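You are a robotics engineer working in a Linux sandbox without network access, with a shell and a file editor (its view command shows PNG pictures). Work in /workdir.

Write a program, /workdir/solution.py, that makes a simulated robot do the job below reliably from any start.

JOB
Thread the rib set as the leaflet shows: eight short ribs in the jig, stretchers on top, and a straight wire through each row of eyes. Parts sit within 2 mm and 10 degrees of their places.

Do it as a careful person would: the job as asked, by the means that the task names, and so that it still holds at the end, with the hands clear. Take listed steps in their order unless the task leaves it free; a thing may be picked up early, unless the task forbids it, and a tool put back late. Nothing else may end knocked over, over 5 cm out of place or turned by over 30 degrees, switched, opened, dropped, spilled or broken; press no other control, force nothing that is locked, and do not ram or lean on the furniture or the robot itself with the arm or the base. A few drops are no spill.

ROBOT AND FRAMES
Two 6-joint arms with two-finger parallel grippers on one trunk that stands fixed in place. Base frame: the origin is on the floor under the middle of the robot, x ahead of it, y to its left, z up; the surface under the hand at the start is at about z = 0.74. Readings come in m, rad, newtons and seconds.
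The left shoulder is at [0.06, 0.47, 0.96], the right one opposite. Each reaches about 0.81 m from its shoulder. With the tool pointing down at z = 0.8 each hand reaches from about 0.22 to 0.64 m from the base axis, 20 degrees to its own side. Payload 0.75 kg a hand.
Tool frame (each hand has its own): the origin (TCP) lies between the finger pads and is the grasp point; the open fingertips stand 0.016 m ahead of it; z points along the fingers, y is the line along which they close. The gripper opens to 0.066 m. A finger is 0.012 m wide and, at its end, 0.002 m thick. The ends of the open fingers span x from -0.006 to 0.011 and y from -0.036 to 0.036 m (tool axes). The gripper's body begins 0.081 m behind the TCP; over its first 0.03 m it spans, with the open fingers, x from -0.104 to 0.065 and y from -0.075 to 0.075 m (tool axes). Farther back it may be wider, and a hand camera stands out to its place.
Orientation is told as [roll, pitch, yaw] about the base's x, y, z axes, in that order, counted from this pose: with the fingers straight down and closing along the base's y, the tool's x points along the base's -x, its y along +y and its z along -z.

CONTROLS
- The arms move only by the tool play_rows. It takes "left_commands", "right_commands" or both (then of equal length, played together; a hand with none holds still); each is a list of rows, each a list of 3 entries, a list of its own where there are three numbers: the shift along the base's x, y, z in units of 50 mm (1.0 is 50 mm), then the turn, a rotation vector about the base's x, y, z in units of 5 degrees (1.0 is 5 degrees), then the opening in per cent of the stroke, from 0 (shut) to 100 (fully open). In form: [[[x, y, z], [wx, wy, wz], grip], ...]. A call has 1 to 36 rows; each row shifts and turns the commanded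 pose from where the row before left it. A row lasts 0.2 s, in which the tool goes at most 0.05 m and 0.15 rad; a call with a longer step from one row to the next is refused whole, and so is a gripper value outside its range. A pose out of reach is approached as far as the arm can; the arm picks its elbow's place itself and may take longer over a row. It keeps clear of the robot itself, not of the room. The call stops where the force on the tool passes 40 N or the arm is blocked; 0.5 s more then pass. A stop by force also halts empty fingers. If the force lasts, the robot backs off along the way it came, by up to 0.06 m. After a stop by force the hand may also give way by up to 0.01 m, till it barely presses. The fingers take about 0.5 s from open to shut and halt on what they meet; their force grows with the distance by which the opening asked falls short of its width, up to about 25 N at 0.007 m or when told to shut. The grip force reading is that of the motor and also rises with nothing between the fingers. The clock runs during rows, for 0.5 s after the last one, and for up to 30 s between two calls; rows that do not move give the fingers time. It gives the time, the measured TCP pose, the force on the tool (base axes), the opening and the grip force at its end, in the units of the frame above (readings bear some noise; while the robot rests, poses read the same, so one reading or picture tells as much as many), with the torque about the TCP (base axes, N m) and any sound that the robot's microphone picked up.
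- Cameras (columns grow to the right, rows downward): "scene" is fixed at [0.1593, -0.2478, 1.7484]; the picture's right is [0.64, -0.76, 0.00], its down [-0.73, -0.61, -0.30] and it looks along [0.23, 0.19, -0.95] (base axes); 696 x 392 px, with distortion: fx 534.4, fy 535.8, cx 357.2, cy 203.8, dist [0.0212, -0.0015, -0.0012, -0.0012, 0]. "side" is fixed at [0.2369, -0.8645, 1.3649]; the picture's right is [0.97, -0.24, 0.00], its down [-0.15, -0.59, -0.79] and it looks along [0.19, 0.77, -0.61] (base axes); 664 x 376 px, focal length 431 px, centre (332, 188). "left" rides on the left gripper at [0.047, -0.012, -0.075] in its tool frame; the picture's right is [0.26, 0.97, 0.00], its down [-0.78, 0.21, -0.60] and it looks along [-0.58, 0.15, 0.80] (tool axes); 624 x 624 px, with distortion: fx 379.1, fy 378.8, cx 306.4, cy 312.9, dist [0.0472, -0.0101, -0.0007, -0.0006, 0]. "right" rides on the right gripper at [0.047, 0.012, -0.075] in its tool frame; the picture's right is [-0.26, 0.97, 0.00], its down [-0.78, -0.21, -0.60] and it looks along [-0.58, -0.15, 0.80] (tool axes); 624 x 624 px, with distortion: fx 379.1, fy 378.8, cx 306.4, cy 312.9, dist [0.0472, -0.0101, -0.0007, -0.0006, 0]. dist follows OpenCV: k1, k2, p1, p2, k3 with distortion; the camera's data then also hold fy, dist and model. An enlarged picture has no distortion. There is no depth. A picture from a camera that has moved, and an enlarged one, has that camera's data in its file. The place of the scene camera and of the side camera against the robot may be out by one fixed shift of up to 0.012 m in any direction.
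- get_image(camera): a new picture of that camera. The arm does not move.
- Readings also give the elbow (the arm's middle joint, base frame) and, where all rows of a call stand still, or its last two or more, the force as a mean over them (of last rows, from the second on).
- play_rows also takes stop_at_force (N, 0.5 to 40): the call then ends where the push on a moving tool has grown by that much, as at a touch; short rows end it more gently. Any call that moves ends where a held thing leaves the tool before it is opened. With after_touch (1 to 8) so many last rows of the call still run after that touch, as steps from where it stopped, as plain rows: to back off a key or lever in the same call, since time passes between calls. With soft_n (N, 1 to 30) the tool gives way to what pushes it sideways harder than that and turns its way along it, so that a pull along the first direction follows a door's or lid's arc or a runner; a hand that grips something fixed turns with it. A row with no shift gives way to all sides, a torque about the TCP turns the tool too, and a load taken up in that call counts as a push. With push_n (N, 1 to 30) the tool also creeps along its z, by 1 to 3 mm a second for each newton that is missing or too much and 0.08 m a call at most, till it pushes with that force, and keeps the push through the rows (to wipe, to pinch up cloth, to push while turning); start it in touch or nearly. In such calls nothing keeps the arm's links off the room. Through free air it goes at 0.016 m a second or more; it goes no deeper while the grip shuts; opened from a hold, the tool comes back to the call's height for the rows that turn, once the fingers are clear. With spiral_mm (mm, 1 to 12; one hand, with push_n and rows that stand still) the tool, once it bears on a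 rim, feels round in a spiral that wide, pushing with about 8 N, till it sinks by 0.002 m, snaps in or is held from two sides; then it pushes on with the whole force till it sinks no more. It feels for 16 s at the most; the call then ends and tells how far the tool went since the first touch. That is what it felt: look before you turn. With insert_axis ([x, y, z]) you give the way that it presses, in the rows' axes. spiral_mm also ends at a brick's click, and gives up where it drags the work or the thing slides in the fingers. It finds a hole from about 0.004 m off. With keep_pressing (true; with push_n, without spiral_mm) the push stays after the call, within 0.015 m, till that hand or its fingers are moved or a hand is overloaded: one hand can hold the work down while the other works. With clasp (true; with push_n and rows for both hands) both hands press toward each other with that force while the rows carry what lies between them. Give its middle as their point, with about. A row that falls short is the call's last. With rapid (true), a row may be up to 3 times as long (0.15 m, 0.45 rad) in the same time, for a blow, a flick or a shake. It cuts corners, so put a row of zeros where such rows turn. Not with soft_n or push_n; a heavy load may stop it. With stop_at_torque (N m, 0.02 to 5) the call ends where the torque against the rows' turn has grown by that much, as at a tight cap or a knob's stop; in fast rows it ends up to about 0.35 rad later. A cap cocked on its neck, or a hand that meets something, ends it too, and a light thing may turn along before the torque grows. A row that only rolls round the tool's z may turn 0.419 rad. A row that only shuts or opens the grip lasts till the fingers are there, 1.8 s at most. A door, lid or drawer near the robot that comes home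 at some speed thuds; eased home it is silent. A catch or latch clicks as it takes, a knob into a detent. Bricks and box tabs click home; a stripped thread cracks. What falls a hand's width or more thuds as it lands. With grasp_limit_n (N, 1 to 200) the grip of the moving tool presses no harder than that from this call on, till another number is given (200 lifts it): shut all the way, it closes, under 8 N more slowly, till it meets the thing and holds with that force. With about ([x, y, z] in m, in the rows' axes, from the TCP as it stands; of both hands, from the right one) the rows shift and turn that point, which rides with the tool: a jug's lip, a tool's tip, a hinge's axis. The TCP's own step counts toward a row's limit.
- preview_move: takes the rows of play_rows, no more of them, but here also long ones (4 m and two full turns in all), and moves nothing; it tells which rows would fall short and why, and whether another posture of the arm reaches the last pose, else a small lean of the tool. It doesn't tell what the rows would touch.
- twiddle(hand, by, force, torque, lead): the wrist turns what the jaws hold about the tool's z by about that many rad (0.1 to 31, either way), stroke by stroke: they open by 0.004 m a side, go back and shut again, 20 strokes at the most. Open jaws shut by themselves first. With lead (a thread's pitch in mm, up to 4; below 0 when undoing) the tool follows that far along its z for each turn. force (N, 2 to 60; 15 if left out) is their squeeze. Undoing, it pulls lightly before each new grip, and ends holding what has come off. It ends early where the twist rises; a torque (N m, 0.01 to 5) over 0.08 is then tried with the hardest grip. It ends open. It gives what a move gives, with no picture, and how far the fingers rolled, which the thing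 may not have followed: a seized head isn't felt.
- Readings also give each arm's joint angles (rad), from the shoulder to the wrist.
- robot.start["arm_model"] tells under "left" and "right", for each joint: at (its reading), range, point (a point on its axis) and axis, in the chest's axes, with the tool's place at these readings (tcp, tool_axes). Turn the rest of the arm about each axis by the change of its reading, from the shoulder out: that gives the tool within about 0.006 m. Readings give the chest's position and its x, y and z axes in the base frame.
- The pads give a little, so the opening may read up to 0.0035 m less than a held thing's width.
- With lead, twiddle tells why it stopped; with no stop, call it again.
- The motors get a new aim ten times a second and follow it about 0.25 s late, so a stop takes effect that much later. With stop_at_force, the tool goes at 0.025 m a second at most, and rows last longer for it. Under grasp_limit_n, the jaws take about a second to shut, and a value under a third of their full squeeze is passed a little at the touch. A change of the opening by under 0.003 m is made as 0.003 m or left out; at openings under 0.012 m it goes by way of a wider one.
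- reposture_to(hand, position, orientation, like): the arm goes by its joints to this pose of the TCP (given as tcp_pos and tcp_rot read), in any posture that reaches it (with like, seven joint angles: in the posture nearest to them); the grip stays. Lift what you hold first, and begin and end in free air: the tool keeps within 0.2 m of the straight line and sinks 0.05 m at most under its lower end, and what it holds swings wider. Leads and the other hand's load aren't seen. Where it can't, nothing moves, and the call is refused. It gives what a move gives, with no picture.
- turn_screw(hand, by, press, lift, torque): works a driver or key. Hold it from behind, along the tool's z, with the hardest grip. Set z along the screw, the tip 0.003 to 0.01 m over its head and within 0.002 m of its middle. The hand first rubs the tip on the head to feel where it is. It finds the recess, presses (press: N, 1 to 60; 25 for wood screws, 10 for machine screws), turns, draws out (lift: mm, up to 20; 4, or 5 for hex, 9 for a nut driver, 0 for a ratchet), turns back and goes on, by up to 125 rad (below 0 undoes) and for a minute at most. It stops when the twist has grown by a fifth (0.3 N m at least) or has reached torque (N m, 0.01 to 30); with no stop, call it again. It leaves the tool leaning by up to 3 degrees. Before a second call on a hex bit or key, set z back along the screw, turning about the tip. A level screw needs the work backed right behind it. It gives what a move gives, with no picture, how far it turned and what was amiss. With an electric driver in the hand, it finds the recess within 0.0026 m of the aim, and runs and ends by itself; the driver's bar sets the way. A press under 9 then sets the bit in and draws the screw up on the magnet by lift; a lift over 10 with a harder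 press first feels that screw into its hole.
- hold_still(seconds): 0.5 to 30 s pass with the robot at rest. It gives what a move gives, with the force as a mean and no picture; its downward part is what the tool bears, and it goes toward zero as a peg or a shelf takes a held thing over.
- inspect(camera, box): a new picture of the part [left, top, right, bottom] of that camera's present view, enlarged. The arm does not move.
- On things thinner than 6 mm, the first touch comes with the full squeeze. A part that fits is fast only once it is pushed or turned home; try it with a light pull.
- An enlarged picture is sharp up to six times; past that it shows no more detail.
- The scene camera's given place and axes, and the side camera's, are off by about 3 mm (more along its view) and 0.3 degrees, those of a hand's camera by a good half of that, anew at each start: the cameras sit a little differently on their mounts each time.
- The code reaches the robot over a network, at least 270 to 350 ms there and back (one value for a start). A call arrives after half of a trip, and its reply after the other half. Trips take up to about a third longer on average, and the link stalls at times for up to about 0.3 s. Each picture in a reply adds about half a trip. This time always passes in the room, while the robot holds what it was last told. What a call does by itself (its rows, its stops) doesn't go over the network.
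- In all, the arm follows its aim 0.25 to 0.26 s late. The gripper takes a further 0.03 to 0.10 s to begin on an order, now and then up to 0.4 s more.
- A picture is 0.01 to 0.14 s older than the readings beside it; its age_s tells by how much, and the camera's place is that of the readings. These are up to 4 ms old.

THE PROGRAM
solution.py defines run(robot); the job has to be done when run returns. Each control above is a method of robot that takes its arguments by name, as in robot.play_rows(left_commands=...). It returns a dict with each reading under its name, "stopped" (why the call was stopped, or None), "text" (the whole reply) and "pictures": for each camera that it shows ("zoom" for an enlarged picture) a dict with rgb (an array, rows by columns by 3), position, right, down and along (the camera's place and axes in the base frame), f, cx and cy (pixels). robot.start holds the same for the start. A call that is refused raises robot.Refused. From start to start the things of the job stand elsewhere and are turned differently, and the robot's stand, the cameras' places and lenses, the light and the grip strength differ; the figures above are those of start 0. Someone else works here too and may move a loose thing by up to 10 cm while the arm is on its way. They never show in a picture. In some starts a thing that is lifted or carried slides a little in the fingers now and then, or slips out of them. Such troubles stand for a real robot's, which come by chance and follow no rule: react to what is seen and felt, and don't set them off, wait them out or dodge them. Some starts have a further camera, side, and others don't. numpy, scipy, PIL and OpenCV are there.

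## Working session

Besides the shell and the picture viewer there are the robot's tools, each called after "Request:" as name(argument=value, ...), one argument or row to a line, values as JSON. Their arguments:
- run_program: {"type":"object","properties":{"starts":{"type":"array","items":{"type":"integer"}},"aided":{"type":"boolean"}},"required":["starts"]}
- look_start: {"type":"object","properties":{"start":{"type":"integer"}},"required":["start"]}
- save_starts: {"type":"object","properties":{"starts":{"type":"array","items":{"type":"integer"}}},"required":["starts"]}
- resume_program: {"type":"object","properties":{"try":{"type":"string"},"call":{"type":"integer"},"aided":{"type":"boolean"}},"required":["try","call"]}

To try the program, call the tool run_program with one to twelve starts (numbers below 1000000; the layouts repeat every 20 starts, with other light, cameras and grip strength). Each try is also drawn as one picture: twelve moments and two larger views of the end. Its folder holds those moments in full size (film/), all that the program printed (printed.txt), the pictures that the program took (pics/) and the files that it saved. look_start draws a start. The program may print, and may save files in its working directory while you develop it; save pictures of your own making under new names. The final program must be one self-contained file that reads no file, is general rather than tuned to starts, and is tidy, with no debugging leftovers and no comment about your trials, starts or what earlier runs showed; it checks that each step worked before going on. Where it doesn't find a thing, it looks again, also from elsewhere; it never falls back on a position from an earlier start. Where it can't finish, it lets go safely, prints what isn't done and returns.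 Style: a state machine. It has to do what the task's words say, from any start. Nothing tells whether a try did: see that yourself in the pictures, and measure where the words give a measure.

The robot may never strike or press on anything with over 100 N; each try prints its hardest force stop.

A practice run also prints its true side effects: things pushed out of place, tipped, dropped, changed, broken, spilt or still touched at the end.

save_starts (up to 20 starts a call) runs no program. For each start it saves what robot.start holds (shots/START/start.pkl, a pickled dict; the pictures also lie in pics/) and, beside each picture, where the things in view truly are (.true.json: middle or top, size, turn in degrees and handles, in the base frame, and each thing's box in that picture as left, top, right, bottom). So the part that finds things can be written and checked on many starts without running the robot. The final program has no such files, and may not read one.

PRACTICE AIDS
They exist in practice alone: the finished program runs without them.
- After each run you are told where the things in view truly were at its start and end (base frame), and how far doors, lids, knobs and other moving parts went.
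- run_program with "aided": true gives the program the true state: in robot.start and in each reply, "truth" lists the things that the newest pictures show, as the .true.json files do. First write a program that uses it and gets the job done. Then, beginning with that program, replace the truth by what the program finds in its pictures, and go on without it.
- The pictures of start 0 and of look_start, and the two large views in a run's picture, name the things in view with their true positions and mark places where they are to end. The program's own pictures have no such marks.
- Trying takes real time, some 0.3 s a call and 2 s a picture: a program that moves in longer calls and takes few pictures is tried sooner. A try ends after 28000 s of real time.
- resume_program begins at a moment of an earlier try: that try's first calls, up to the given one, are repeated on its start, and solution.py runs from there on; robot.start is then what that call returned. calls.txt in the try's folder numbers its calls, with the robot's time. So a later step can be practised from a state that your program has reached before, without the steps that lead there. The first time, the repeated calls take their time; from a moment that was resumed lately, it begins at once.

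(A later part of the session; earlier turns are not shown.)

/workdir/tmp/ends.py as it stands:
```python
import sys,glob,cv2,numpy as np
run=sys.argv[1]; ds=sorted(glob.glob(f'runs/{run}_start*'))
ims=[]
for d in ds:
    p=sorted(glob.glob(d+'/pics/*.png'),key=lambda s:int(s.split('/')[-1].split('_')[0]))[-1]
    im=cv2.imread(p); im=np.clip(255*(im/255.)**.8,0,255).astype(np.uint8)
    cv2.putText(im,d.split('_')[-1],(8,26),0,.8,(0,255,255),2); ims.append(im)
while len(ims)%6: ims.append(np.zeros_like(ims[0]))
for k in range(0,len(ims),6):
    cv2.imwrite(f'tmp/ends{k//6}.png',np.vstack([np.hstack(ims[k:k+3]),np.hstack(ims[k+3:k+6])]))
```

View /workdir/tmp/ends0.png

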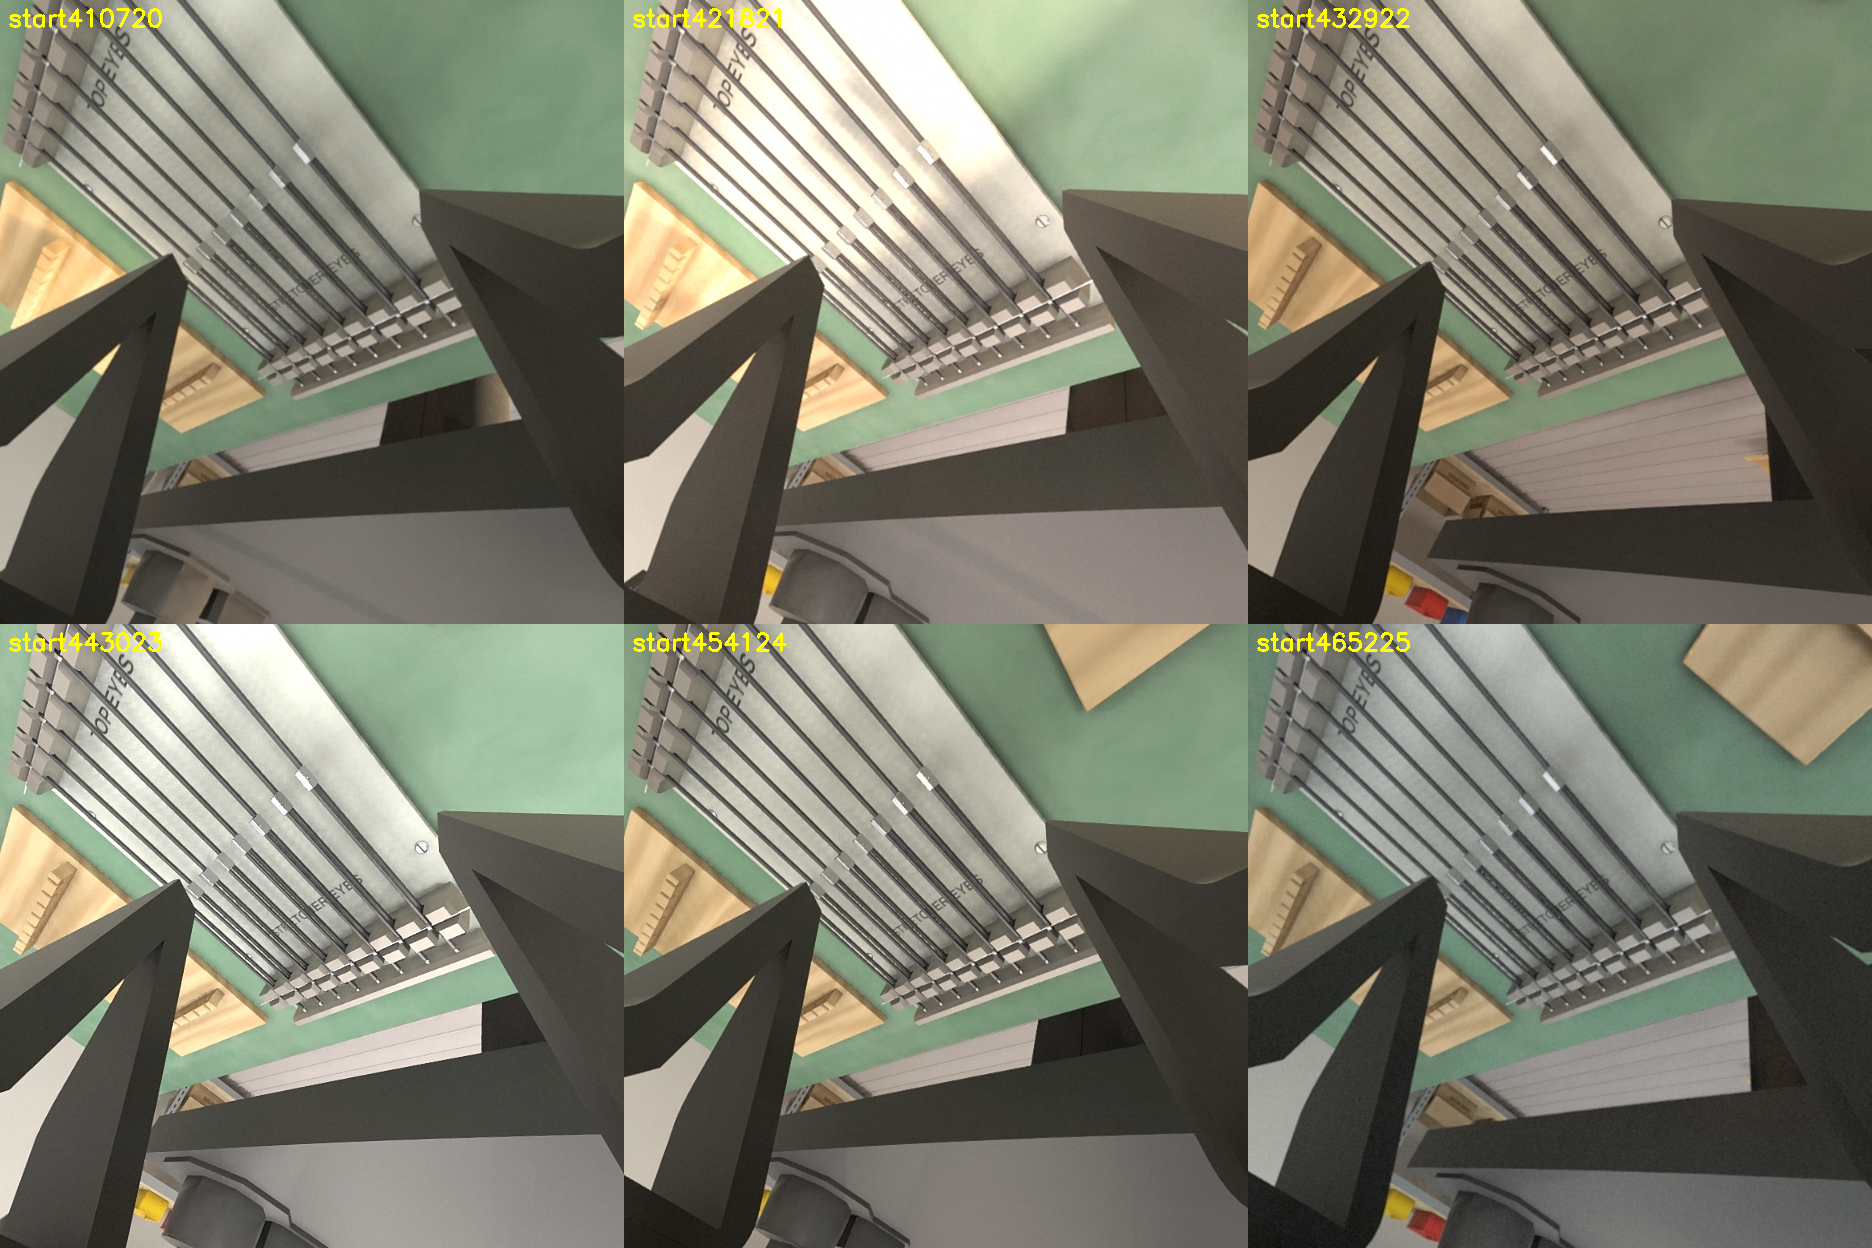

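View /workdir/tmp/ends1.png

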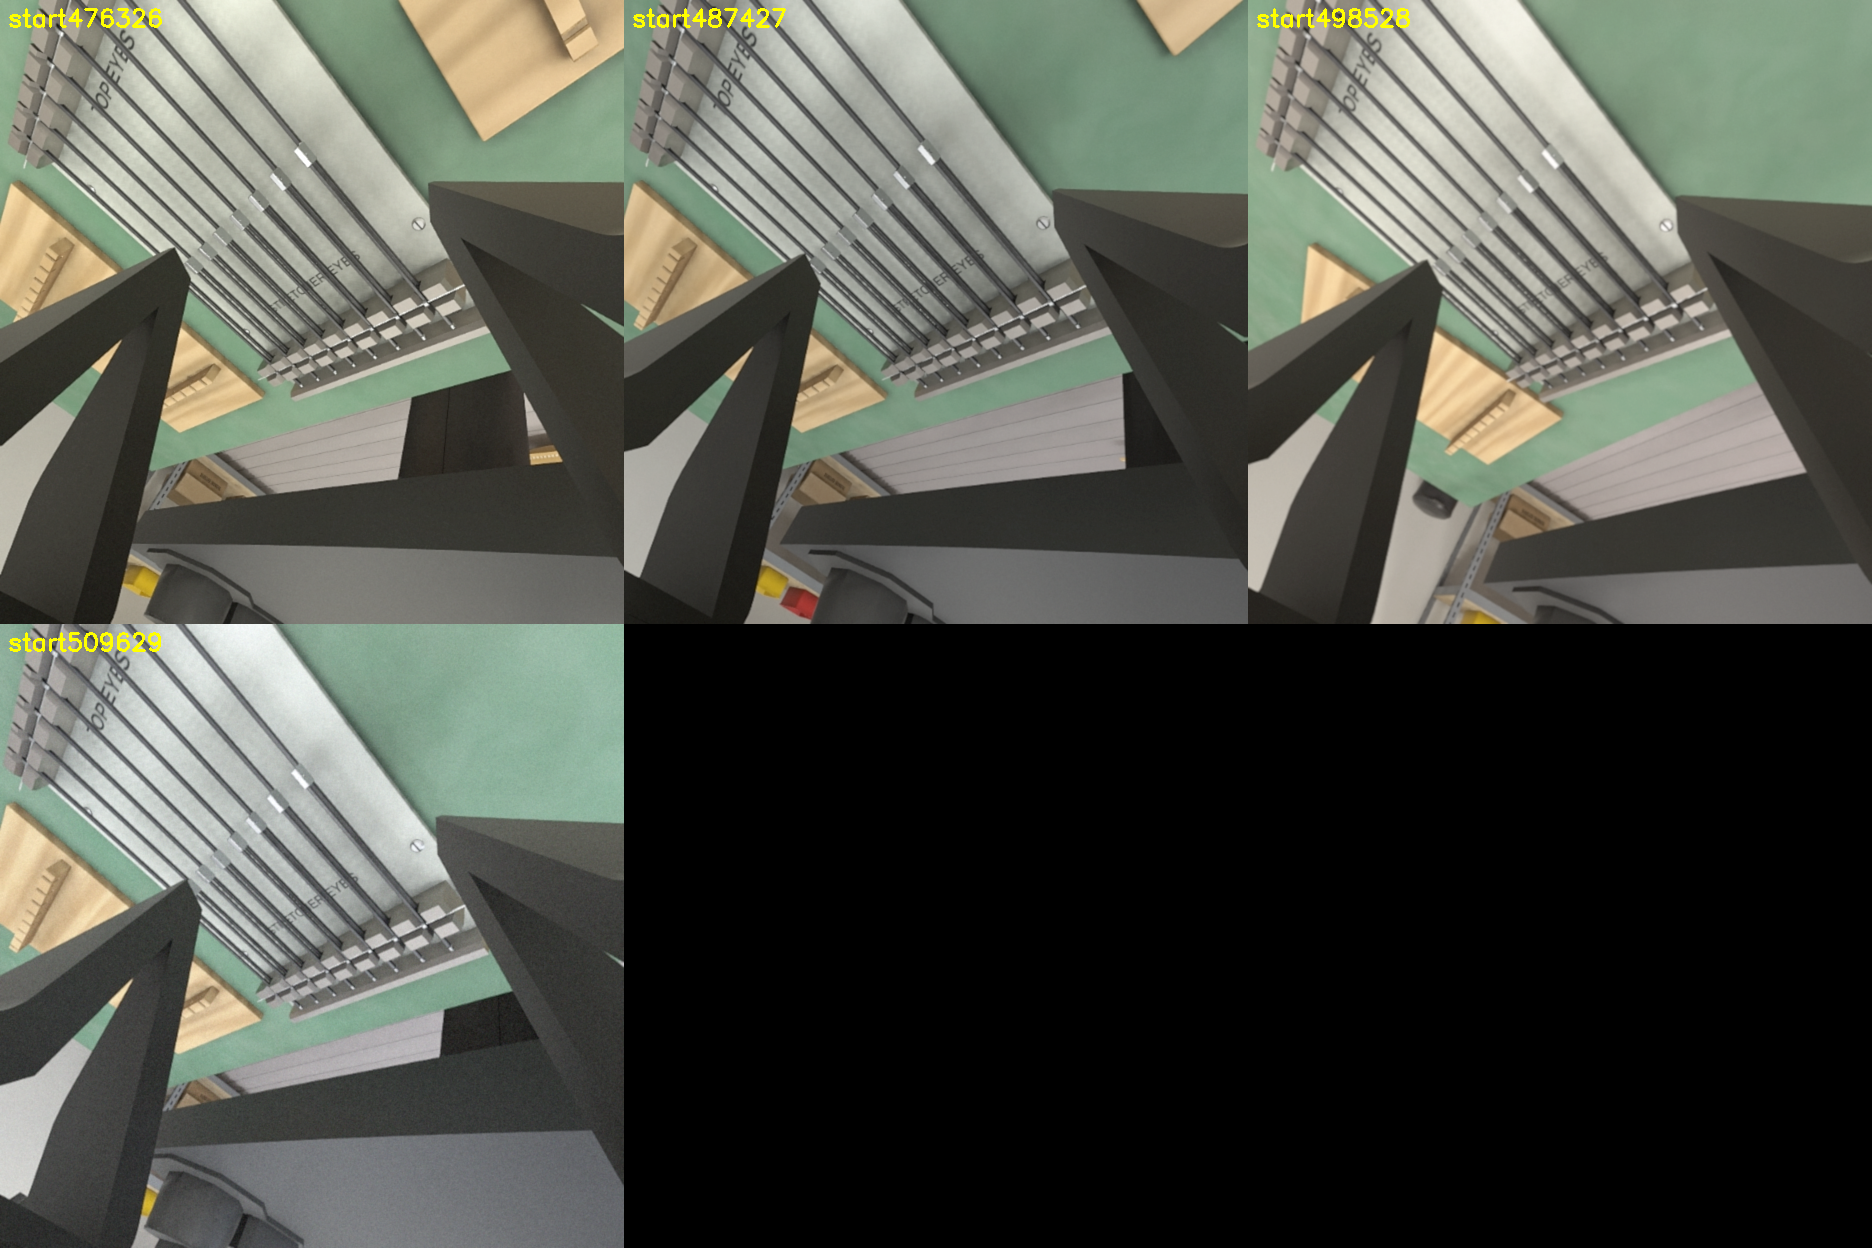

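```bash
cd /workdir && for s in 421821 498528; do echo == $s; cat runs/045_start$s/printed.txt | head -40; done; cat tmp/sheet2.py; ls runs/045_start421821/pics | grep png | sed -n 110,160p | tr '\n' ' '
```

```text
== 421821
Setback: the rib is not seated.
Setback: the wire holder is not to be found.
== 498528
Setback: the jig is not where it was.
import sys,cv2,numpy as np
d,out=sys.argv[1],sys.argv[2]; ims=[]
for k in sys.argv[3:]:
    im=cv2.imread(f'runs/{d}/pics/{k[:-1]}_'+{'L':'left','R':'right'}[k[-1]]+'.png')
    im=cv2.resize(im,(468,468),interpolation=cv2.INTER_AREA); cv2.putText(im,k,(8,26),0,.8,(0,255,255),2); ims.append(im)
while len(ims)%4: ims.append(np.zeros_like(ims[0]))
cv2.imwrite(out,np.vstack([np.hstack(ims[i:i+4]) for i in range(0,len(ims),4)]))
402_left.png 405_right.png 407_right.png 410_left.png 414_right.png 
```

Request:
run_program(
  starts=[520730,531831,542932,553033,564134,575235,586336,597437,608538,619639],
)

```text
start 520730: the program ran to its end; ended at 896 s after 346 calls; force stops 0; side effects: none; picture: runs/046_start520730/film.png
truly, at the start (base frame, m): threading jig middle [0.46, -0.015, 0.756], turned -90.0 degrees; short black rib middle [0.457, 0.329, 0.764], turned -90.0 degrees; short black rib middle [0.457, 0.305, 0.764], turned -90.0 degrees; short black rib middle [0.463, 0.281, 0.764], turned 90.0 degrees; short black rib middle [0.457, 0.257, 0.764], turned -90.0 degrees; short black rib middle [0.457, 0.233, 0.764], turned -90.0 degrees; short black rib middle [0.463, 0.209, 0.764], turned 90.0 degrees; short black rib middle [0.457, 0.185, 0.764], turned -90.0 degrees; short black rib middle [0.457, 0.161, 0.764], turned -90.0 degrees; straight wire middle [0.487, -0.334, 0.759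], turned -111.0 degrees; straight wire middle [0.453, -0.321, 0.759], turned -111.0 degrees; long rib holder middle [0.46, 0.245, 0.754], turned -90.0 degrees; wire holder middle [0.47, -0.328, 0.75], turned -111.0 degrees
truly, at the end (base frame, m): threading jig middle [0.46, -0.015, 0.756], turned -90.0 degrees; short black rib middle [0.456, -0.07, 0.765], turned -90.0 degrees; short black rib middle [0.457, 0.018, 0.765], turned -90.0 degrees; short black rib middle [0.457, 0.062, 0.765], turned -90.0 degrees; short black rib middle [0.457, 0.04, 0.765], turned -90.0 degrees; short black rib middle [0.456, -0.004, 0.765], turned -90.0 degrees; short black rib middle [0.456, -0.092, 0.765], turned -90.0 degrees; short black rib middle [0.456, -0.048, 0.765], turned -90.0 degrees; short black rib middle [0.457, -0.026, 0.765], turned -90.0 degrees; straight wire middle [0.345, -0.015, 0.767], turned 90.0 degrees; straight wire middle [0.595, -0.015, 0.762], turned 90.0 degrees; wire holder middle [0.469, -0.328, 0.75], turned -111.0 degrees; long rib holder middle [0.46, 0.245, 0.754], turned -89.0 degrees

start 531831: the program ran to its end; ended at 939 s after 375 calls; force stops 0; side effects: none; picture: runs/046_start531831/film.png
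truly, at the start (base frame, m): threading jig middle [0.46, -0.065, 0.756], turned -90.0 degrees; short black rib middle [0.457, 0.279, 0.764], turned -90.0 degrees; short black rib middle [0.457, 0.255, 0.764], turned -90.0 degrees; short black rib middle [0.463, 0.231, 0.764], turned 90.0 degrees; short black rib middle [0.457, 0.207, 0.764], turned -90.0 degrees; short black rib middle [0.457, 0.183, 0.764], turned -90.0 degrees; short black rib middle [0.463, 0.159, 0.764], turned 90.0 degrees; short black rib middle [0.457, 0.135, 0.764], turned -90.0 degrees; short black rib middle [0.457, 0.111, 0.764], turned -90.0 degrees; straight wire middle [0.481, -0.362, 0.759], turned -112.0 degrees; straight wire middle [0.448, -0.349, 0.759], turned -112.0 degrees; long rib holder middle [0.46, 0.195, 0.754], turned -90.0 degrees; wire holder middle [0.465, -0.356, 0.75], turned -112.0 degrees; red cloth middle [0.793, 0.345, 0.761], its own corners [[0.743, 0.451, 0.755], [0.797, 0.382, 0.741], [0.726, 0.196, 0.741], [0.831, 0.397, 0.741]], 27% lying open
truly, at the end (base frame, m): threading jig middle [0.46, -0.065, 0.756], turned -90.0 degrees; short black rib middle [0.457, 0.012, 0.765], turned -90.0 degrees; short black rib middle [0.457, -0.076, 0.765], turned -90.0 degrees; short black rib middle [0.457, -0.098, 0.765], turned -90.0 degrees; short black rib middle [0.456, -0.01, 0.765], turned -90.0 degrees; short black rib middle [0.457, -0.12, 0.765], turned -90.0 degrees; short black rib middle [0.457, -0.142, 0.765], turned -90.0 degrees; short black rib middle [0.456, -0.054, 0.765], turned -90.0 degrees; short black rib middle [0.456, -0.032, 0.765], turned -90.0 degrees; straight wire middle [0.345, -0.065, 0.767], turned 90.0 degrees; straight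 wire middle [0.595, -0.065, 0.762], turned 90.0 degrees; wire holder middle [0.463, -0.355, 0.75], turned -112.0 degrees; long rib holder middle [0.46, 0.196, 0.754], turned -90.0 degrees

start 542932: the program ran to its end; ended at 1011 s after 377 calls; force stops 0; side effects: none; picture: runs/046_start542932/film.png
truly, at the start (base frame, m): threading jig middle [0.41, -0.115, 0.756], turned -90.0 degrees; short black rib middle [0.411, 0.232, 0.764], turned -88.0 degrees; short black rib middle [0.411, 0.208, 0.764], turned -88.0 degrees; short black rib middle [0.419, 0.184, 0.764], turned 92.0 degrees; short black rib middle [0.413, 0.16, 0.764], turned -88.0 degrees; short black rib middle [0.414, 0.136, 0.764], turned -88.0 degrees; short black rib middle [0.421, 0.112, 0.764], turned 92.0 degrees; short black rib middle [0.415, 0.088, 0.764], turned -88.0 degrees; short black rib middle [0.416, 0.064, 0.764], turned -88.0 degrees; straight wire middle [0.455, -0.405, 0.759], turned -126.0 degrees; straight wire middle [0.426, -0.384, 0.759], turned -126.0 degrees; long rib holder middle [0.417, 0.148, 0.754], turned -88.0 degrees; wire holder middle [0.441, -0.394, 0.75], turned -126.0 degrees; rib set leaflet middle [0.74, -0.157, 0.873], turned -82.0 degrees
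truly, at the end (base frame, m): threading jig middle [0.41, -0.115, 0.756], turned -90.0 degrees; short black rib middle [0.407, -0.148, 0.765], turned -90.0 degrees; short black rib middle [0.407, -0.17, 0.765], turned -90.0 degrees; short black rib middle [0.406, -0.104, 0.765], turned -90.0 degrees; short black rib middle [0.407, -0.038, 0.765], turned -90.0 degrees; short black rib middle [0.407, -0.082, 0.765], turned -90.0 degrees; short black rib middle [0.407, -0.192, 0.765], turned -90.0 degrees; short black rib middle [0.407, -0.06, 0.765], turned -90.0 degrees; short black rib middle [0.407, -0.126, 0.765], turned -90.0 degrees; straight wire middle [0.295, -0.116, 0.767], turned 90.0 degrees; straight wire middle [0.545, -0.116, 0.762], turned 90.0 degrees; wire holder middle [0.44, -0.394, 0.75], turned -126.0 degrees; long rib holder middle [0.416, 0.148, 0.754], turned -88.0 degrees
Setback: the rib is not seated.
Setback: a rib seems to have left its slot.

start 553033: the program ran to its end; ended at 869 s after 332 calls; force stops 0; side effects: none; picture: runs/046_start553033/film.png
truly, at the start (base frame, m): threading jig middle [0.41, -0.015, 0.756], turned -90.0 degrees; short black rib middle [0.407, 0.325, 0.764], turned -86.0 degrees; short black rib middle [0.409, 0.301, 0.764], turned -86.0 degrees; short black rib middle [0.417, 0.277, 0.764], turned 94.0 degrees; short black rib middle [0.412, 0.253, 0.764], turned -86.0 degrees; short black rib middle [0.414, 0.229, 0.764], turned -86.0 degrees; short black rib middle [0.422, 0.206, 0.764], turned 94.0 degrees; short black rib middle [0.417, 0.181, 0.764], turned -86.0 degrees; short black rib middle [0.418, 0.157, 0.764], turned -86.0 degrees; straight wire middle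 [0.427, -0.289, 0.759], turned -80.0 degrees; straight wire middle [0.391, -0.295, 0.759], turned -80.0 degrees; long rib holder middle [0.416, 0.241, 0.754], turned -86.0 degrees; wire holder middle [0.409, -0.292, 0.75], turned -80.0 degrees; rib set leaflet middle [0.731, -0.082, 0.873], turned -96.0 degrees; red cloth middle [0.743, 0.395, 0.761], its own corners [[0.692, 0.501, 0.755], [0.747, 0.432, 0.741], [0.676, 0.247, 0.741], [0.78, 0.447, 0.741]], 27% lying open
truly, at the end (base frame, m): threading jig middle [0.41, -0.015, 0.756], turned -90.0 degrees; short black rib middle [0.406, -0.004, 0.765], turned -90.0 degrees; short black rib middle [0.406, 0.018, 0.765], turned -90.0 degrees; short black rib middle [0.407, -0.092, 0.765], turned -90.0 degrees; short black rib middle [0.406, 0.04, 0.765], turned -90.0 degrees; short black rib middle [0.407, -0.026, 0.765], turned -90.0 degrees; short black rib middle [0.407, 0.063, 0.765], turned -90.0 degrees; short black rib middle [0.407, -0.047, 0.765], turned -90.0 degrees; short black rib middle [0.407, -0.07, 0.765], turned -90.0 degrees; straight wire middle [0.545, -0.014, 0.762], turned -90.0 degrees; straight wire middle [0.295, -0.015, 0.767], turned -90.0 degrees; wire holder middle [0.408, -0.292, 0.75], turned -81.0 degrees; long rib holder middle [0.416, 0.242, 0.754], turned -86.0 degrees; red rosette middle [0.435, -0.825, 0.76], turned -90.0 degrees

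start 564134: the program ran to its end; ended at 956 s after 372 calls; force stops 0; side effects: none; picture: runs/046_start564134/film.png
truly, at the start (base frame, m): threading jig middle [0.41, -0.115, 0.756], turned -90.0 degrees; short black rib middle [0.407, 0.229, 0.764], turned -90.0 degrees; short black rib middle [0.407, 0.205, 0.764], turned -90.0 degrees; short black rib middle [0.413, 0.181, 0.764], turned 90.0 degrees; short black rib middle [0.407, 0.157, 0.764], turned -90.0 degrees; short black rib middle [0.407, 0.133, 0.764], turned -90.0 degrees; short black rib middle [0.413, 0.109, 0.764], turned 90.0 degrees; short black rib middle [0.407, 0.085, 0.764], turned -90.0 degrees; short black rib middle [0.407, 0.061, 0.764], turned -90.0 degrees; straight wire middle [0.471, -0.403, 0.759], turned -80.0 degrees; straight wire middle [0.436, -0.409, 0.759], turned -80.0 degrees; long rib holder middle [0.41, 0.145, 0.754], turned -90.0 degrees; wire holder middle [0.453, -0.406, 0.75], turned -80.0 degrees; rib set leaflet middle [0.721, -0.167, 0.873], turned -91.0 degrees
truly, at the end (base frame, m): threading jig middle [0.41, -0.115, 0.756], turned -90.0 degrees; short black rib middle [0.407, -0.148, 0.765], turned -90.0 degrees; short black rib middle [0.407, -0.17, 0.765], turned -90.0 degrees; short black rib middle [0.407, -0.082, 0.765], turned -90.0 degrees; short black rib middle [0.407, -0.038, 0.765], turned -90.0 degrees; short black rib middle [0.407, -0.104, 0.765], turned -90.0 degrees; short black rib middle [0.407, -0.192, 0.765], turned -90.0 degrees; short black rib middle [0.407, -0.06, 0.765], turned -90.0 degrees; short black rib middle [0.407, -0.125, 0.765], turned -90.0 degrees; straight wire middle [0.545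, -0.115, 0.762], turned -90.0 degrees; straight wire middle [0.295, -0.115, 0.767], turned -90.0 degrees; wire holder middle [0.451, -0.406, 0.75], turned -81.0 degrees; long rib holder middle [0.41, 0.145, 0.754], turned -90.0 degrees

start 575235: the program ran to its end; ended at 1079 s after 403 calls; force stops 0; side effects: none; picture: runs/046_start575235/film.png
truly, at the start (base frame, m): threading jig middle [0.46, -0.015, 0.756], turned -90.0 degrees; short black rib middle [0.457, 0.329, 0.764], turned -90.0 degrees; short black rib middle [0.457, 0.305, 0.764], turned -90.0 degrees; short black rib middle [0.463, 0.281, 0.764], turned 90.0 degrees; short black rib middle [0.457, 0.257, 0.764], turned -90.0 degrees; short black rib middle [0.457, 0.233, 0.764], turned -90.0 degrees; short black rib middle [0.463, 0.209, 0.764], turned 90.0 degrees; short black rib middle [0.457, 0.185, 0.764], turned -90.0 degrees; short black rib middle [0.457, 0.161, 0.764], turned -90.0 degrees; straight wire middle [0.486, -0.29, 0.759], turned -92.0 degrees; straight wire middle [0.45, -0.288, 0.759], turned -92.0 degrees; long rib holder middle [0.46, 0.245, 0.754], turned -90.0 degrees; wire holder middle [0.468, -0.289, 0.75], turned -92.0 degrees
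truly, at the end (base frame, m): threading jig middle [0.46, -0.015, 0.756], turned -90.0 degrees; short black rib middle [0.457, -0.092, 0.765], turned -90.0 degrees; short black rib middle [0.457, 0.018, 0.765], turned -90.0 degrees; short black rib middle [0.457, 0.062, 0.765], turned -90.0 degrees; short black rib middle [0.457, 0.04, 0.765], turned -90.0 degrees; short black rib middle [0.457, -0.004, 0.765], turned -90.0 degrees; short black rib middle [0.457, -0.07, 0.765], turned -90.0 degrees; short black rib middle [0.457, -0.026, 0.765], turned -90.0 degrees; short black rib middle [0.457, -0.048, 0.765], turned -90.0 degrees; straight wire middle [0.345, -0.015, 0.767], turned 90.0 degrees; straight wire middle [0.595, -0.016, 0.762], turned 90.0 degrees; wire holder middle [0.466, -0.289, 0.75], turned -93.0 degrees; long rib holder middle [0.46, 0.245, 0.754], turned -90.0 degrees
Setback: the rib is not seated.
Setback: the rib is not where it was.

start 586336: the program ran to its end; ended at 909 s after 345 calls; force stops 0; side effects: none; picture: runs/046_start586336/film.png
truly, at the start (base frame, m): threading jig middle [0.41, -0.015, 0.756], turned -90.0 degrees; short black rib middle [0.407, 0.329, 0.764], turned -90.0 degrees; short black rib middle [0.407, 0.305, 0.764], turned -90.0 degrees; short black rib middle [0.413, 0.281, 0.764], turned 90.0 degrees; short black rib middle [0.407, 0.257, 0.764], turned -90.0 degrees; short black rib middle [0.407, 0.233, 0.764], turned -90.0 degrees; short black rib middle [0.413, 0.209, 0.764], turned 90.0 degrees; short black rib middle [0.407, 0.185, 0.764], turned -90.0 degrees; short black rib middle [0.407, 0.161, 0.764], turned -90.0 degrees; straight wire middle [0.446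, -0.349, 0.759], turned -111.0 degrees; straight wire middle [0.412, -0.336, 0.759], turned -111.0 degrees; long rib holder middle [0.41, 0.245, 0.754], turned -90.0 degrees; red cloth middle [0.743, 0.395, 0.761], its own corners [[0.693, 0.501, 0.755], [0.747, 0.432, 0.741], [0.676, 0.246, 0.741], [0.781, 0.447, 0.741]], 27% lying open; wire holder middle [0.429, -0.343, 0.75], turned -111.0 degrees; rib set leaflet middle [0.737, 0.01, 0.873], turned -85.0 degrees
truly, at the end (base frame, m): threading jig middle [0.41, -0.015, 0.756], turned -90.0 degrees; short black rib middle [0.406, 0.018, 0.765], turned -90.0 degrees; short black rib middle [0.407, 0.062, 0.765], turned -90.0 degrees; short black rib middle [0.407, -0.092, 0.765], turned -90.0 degrees; short black rib middle [0.406, -0.004, 0.765], turned -90.0 degrees; short black rib middle [0.407, -0.026, 0.765], turned -90.0 degrees; short black rib middle [0.407, 0.04, 0.765], turned -90.0 degrees; short black rib middle [0.407, -0.07, 0.765], turned -90.0 degrees; short black rib middle [0.407, -0.048, 0.765], turned -90.0 degrees; straight wire middle [0.295, -0.015, 0.767], turned 90.0 degrees; straight wire middle [0.545, -0.015, 0.762], turned 90.0 degrees; wire holder middle [0.428, -0.343, 0.75], turned -111.0 degrees; long rib holder middle [0.41, 0.247, 0.754], turned -91.0 degrees

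start 597437: the program ran to its end; ended at 962 s after 379 calls; force stops 0; side effects: none; picture: runs/046_start597437/film.png
truly, at the start (base frame, m): threading jig middle [0.41, -0.115, 0.756], turned -90.0 degrees; short black rib middle [0.407, 0.229, 0.764], turned -90.0 degrees; short black rib middle [0.407, 0.205, 0.764], turned -90.0 degrees; short black rib middle [0.413, 0.181, 0.764], turned 90.0 degrees; short black rib middle [0.407, 0.157, 0.764], turned -90.0 degrees; short black rib middle [0.407, 0.133, 0.764], turned -90.0 degrees; short black rib middle [0.413, 0.109, 0.764], turned 90.0 degrees; short black rib middle [0.407, 0.085, 0.764], turned -90.0 degrees; short black rib middle [0.407, 0.061, 0.764], turned -90.0 degrees; straight wire middle [0.427, -0.398, 0.759], turned -90.0 degrees; straight wire middle [0.391, -0.398, 0.759], turned -90.0 degrees; wire holder middle [0.409, -0.398, 0.75], turned -90.0 degrees; long rib holder middle [0.41, 0.145, 0.754], turned -90.0 degrees; rib set leaflet middle [0.753, -0.093, 0.873], turned -86.0 degrees
truly, at the end (base frame, m): threading jig middle [0.41, -0.115, 0.756], turned -90.0 degrees; short black rib middle [0.407, -0.148, 0.765], turned -90.0 degrees; short black rib middle [0.407, -0.17, 0.765], turned -90.0 degrees; short black rib middle [0.407, -0.104, 0.765], turned -90.0 degrees; short black rib middle [0.407, -0.082, 0.765], turned -90.0 degrees; short black rib middle [0.407, -0.038, 0.765], turned -90.0 degrees; short black rib middle [0.407, -0.192, 0.765], turned -90.0 degrees; short black rib middle [0.407, -0.06, 0.765], turned -90.0 degrees; short black rib middle [0.406, -0.126, 0.765], turned -90.0 degrees; straight wire middle [0.545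, -0.116, 0.762], turned -90.0 degrees; straight wire middle [0.295, -0.114, 0.767], turned -90.0 degrees; wire holder middle [0.407, -0.398, 0.75], turned -91.0 degrees; long rib holder middle [0.41, 0.145, 0.754], turned -89.0 degrees

start 608538: the program ran to its end; ended at 806 s after 312 calls; force stops 0; side effects: none; picture: runs/046_start608538/film.png
truly, at the start (base frame, m): threading jig middle [0.41, 0.035, 0.756], turned -90.0 degrees; short black rib middle [0.409, 0.378, 0.764], turned -89.0 degrees; short black rib middle [0.409, 0.354, 0.764], turned -89.0 degrees; short black rib middle [0.417, 0.33, 0.764], turned 91.0 degrees; short black rib middle [0.41, 0.306, 0.764], turned -89.0 degrees; short black rib middle [0.411, 0.282, 0.764], turned -89.0 degrees; short black rib middle [0.418, 0.258, 0.764], turned 91.0 degrees; short black rib middle [0.412, 0.234, 0.764], turned -89.0 degrees; short black rib middle [0.413, 0.21, 0.764], turned -89.0 degrees; straight wire middle [0.437, -0.251, 0.759], turned -88.0 degrees; straight wire middle [0.401, -0.253, 0.759], turned -88.0 degrees; long rib holder middle [0.414, 0.294, 0.754], turned -89.0 degrees; wire holder middle [0.419, -0.252, 0.75], turned -88.0 degrees; red cloth middle [0.743, 0.445, 0.761], its own corners [[0.693, 0.551, 0.755], [0.747, 0.482, 0.741], [0.676, 0.296, 0.741], [0.781, 0.497, 0.741]], 27% lying open; rib set leaflet middle [0.714, 0.052, 0.873], turned -93.0 degrees
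truly, at the end (base frame, m): threading jig middle [0.41, 0.035, 0.756], turned -90.0 degrees; short black rib middle [0.406, 0.046, 0.765], turned -90.0 degrees; short black rib middle [0.406, 0.112, 0.765], turned -90.0 degrees; short black rib middle [0.406, 0.068, 0.765], turned -90.0 degrees; short black rib middle [0.407, 0.002, 0.765], turned -90.0 degrees; short black rib middle [0.407, -0.02, 0.765], turned -90.0 degrees; short black rib middle [0.407, 0.024, 0.765], turned -90.0 degrees; short black rib middle [0.406, 0.09, 0.765], turned -90.0 degrees; short black rib middle [0.407, -0.042, 0.765], turned -90.0 degrees; straight wire middle [0.545, 0.035, 0.762], turned -90.0 degrees; straight wire middle [0.295, 0.035, 0.767], turned -90.0 degrees; long rib holder middle [0.414, 0.297, 0.754], turned -90.0 degrees; wire holder middle [0.42, -0.252, 0.75], turned -88.0 degrees; buffer spring middle [0.5, -0.775, 0.762], turned -90.0 degrees; square blue handle middle [0.435, -0.835, 0.777], turned -90.0 degrees; peg board middle [0.5, -0.805, 0.759], turned -90.0 degrees

start 619639: the program ran to its end; ended at 856 s after 332 calls; force stops 0; side effects: none; picture: runs/046_start619639/film.png
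truly, at the start (base frame, m): threading jig middle [0.46, 0.035, 0.756], turned -90.0 degrees; short black rib middle [0.456, 0.379, 0.764], turned -90.0 degrees; short black rib middle [0.456, 0.355, 0.764], turned -90.0 degrees; short black rib middle [0.463, 0.331, 0.764], turned 90.0 degrees; short black rib middle [0.456, 0.307, 0.764], turned -90.0 degrees; short black rib middle [0.456, 0.283, 0.764], turned -90.0 degrees; short black rib middle [0.463, 0.259, 0.764], turned 90.0 degrees; short black rib middle [0.457, 0.235, 0.764], turned -90.0 degrees; short black rib middle [0.457, 0.211, 0.764], turned -90.0 degrees; straight wire middle [0.495, -0.265, 0.759], turned -86.0 degrees; straight wire middle [0.459, -0.268, 0.759], turned -86.0 degrees; long rib holder middle [0.46, 0.295, 0.754], turned -90.0 degrees; wire holder middle [0.477, -0.266, 0.75], turned -86.0 degrees
truly, at the end (base frame, m): threading jig middle [0.46, 0.035, 0.756], turned -90.0 degrees; short black rib middle [0.456, 0.068, 0.765], turned -90.0 degrees; short black rib middle [0.456, 0.046, 0.765], turned -90.0 degrees; short black rib middle [0.457, 0.112, 0.765], turned -90.0 degrees; short black rib middle [0.457, 0.025, 0.765], turned -90.0 degrees; short black rib middle [0.457, 0.09, 0.765], turned -90.0 degrees; short black rib middle [0.457, -0.042, 0.765], turned -90.0 degrees; short black rib middle [0.457, 0.002, 0.765], turned -90.0 degrees; short black rib middle [0.457, -0.02, 0.765], turned -90.0 degrees; straight wire middle [0.595, 0.035, 0.762], turned -90.0 degrees; straight wire middle [0.345, 0.036, 0.767], turned -90.0 degrees; long rib holder middle [0.46, 0.296, 0.754], turned -90.0 degrees; wire holder middle [0.474, -0.267, 0.75], turned -86.0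 degrees; red rosette middle [0.485, -0.775, 0.76], turned -90.0 degrees
```

```bash
cd /workdir && python3 tmp/ends.py 046 && grep -n "not seated" -B45 -A12 solution.py | sed -n 1,140p
```

```text
1382-        self.ribs.remove(self.part)
1383-        arm.move(shift(z=14) @ arm.tool, pace=8)
1384-        return self.carry_on()
1385-
1386-    def pass_rib(self):
1387-        """Hands the rib over above the table, for a slot or a turn that one arm alone can't reach."""
1388-        (giver, _), (taker, grip) = self.route
1389-        meeting = shift(380 + 15 * self.whim(), 0, TABLE + 95) @ turn("z", 90 * giver.side)
1390-        self.park(taker)
1391-        giver.travel(self.atlas.goal(self.jig, giver, inverse(self.jig.rest) @ meeting @ inverse(self.part.in_tool)))
1392-        giving, sights, above = self.atlas.hand(self.jig, giver), [], grip @ shift(z=-50)
1393-        rib = Rib(self.jig, giving @ self.part.in_tool)
1394-        aside = max((turn("x", roll) @ above for roll in (-28, 28)),
1395-                    key=lambda relative: self.ease(taker, self.jig, rib.place @ relative))
1396-        for relative in (aside, above):
1397-            view = self.look_from(taker, self.jig, rib.place @ relative)
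1398-            view.hidden.append((RIB_MASK, self.expected(self.jig, view) @ rib.place))
1399-            self.atlas.sight(self.jig, view)
1400-            frame = self.expected(self.jig, view)
1401-            view.hidden[-1] = (hand_mask(round(giver.width)), frame @ giving)
1402-            sights.append((view, frame))
1403-        self.aim_at(rib, sights, spread(2, (0.06, 0.003, 0.008)) + carry(shift(70), spread(0, (0, 0.03, 0))))
1404-        self.close_on(taker, rib, grip)
1405-        self.part, self.route, rib.place, giver.load = rib, self.route[1:], jig_seat(self.slot), None
1406-        giver.grip(20)
1407-        giver.move(giver.tool @ shift(z=-40))
1408-        return self.lay_rib
1409-
1410-    def lay_rib(self):
1411-        """Lowers the rib into its slot, and lets go once the picture shows it down."""
1412-        arm, rib, seat = self.route[0][0], self.part, jig_seat(self.slot)
1413-        self.visit(arm, self.jig, shift(z=28) @ seat @ inverse(rib.in_tool))
1414-        self.locate(self.jig, self.inspect_load(arm))
1415-        for _ in range(3):
1416-            self.lower(arm, self.jig, seat @ inverse(rib.in_tool))
1417-            self.locate(self.jig, self.inspect_load(arm))
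1418-            if Rib(self.jig, self.atlas.hand(self.jig, arm) @ rib.in_tool).seated(self.slot, within=(2.5, 2.2, 4.5)):
1419-                break
1420-        arm.let_go()
1421-        return self.check_rib
1422-
1423-    def check_rib(self):
1424-        rib, = self.ribs_in(self.jig, [jig_seat(self.slot)], [self.route[0][0]])
1425-        self.filled[self.slot] = rib is not None and rib.seated(self.slot)
1426-        if not self.filled[self.slot]:
1427:            raise Trouble("the rib is not seated")
1428-        return self.survey if all(self.filled) else self.choose
1429-
1430-    # ------------------------------------------------------------------------------------------------------- wires
1431-
1432-    def plan_wire(self, wires):
1433-        """Picks the wire, the hand's lean and its roll for feeding that the right arm finds easiest."""
1434-        arm, options = self.right, []
1435-        for lean, roll in itertools.product(range(-25, 11, 5), range(-35, 36, 5)):
1436-            grip = Wire.grip(Wire.HOLD, lean)
1437-            ease = self.ease(arm, self.jig, *[feeding(self.row, Wire.HOLD, roll, depth, 3, dip) @ grip
1438-                                              for depth, dip in ((0, 0), (12, 16), (Wire.FED, 35))])
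1439-            for wire, first in itertools.product(wires, (0, -15, 15)):
```

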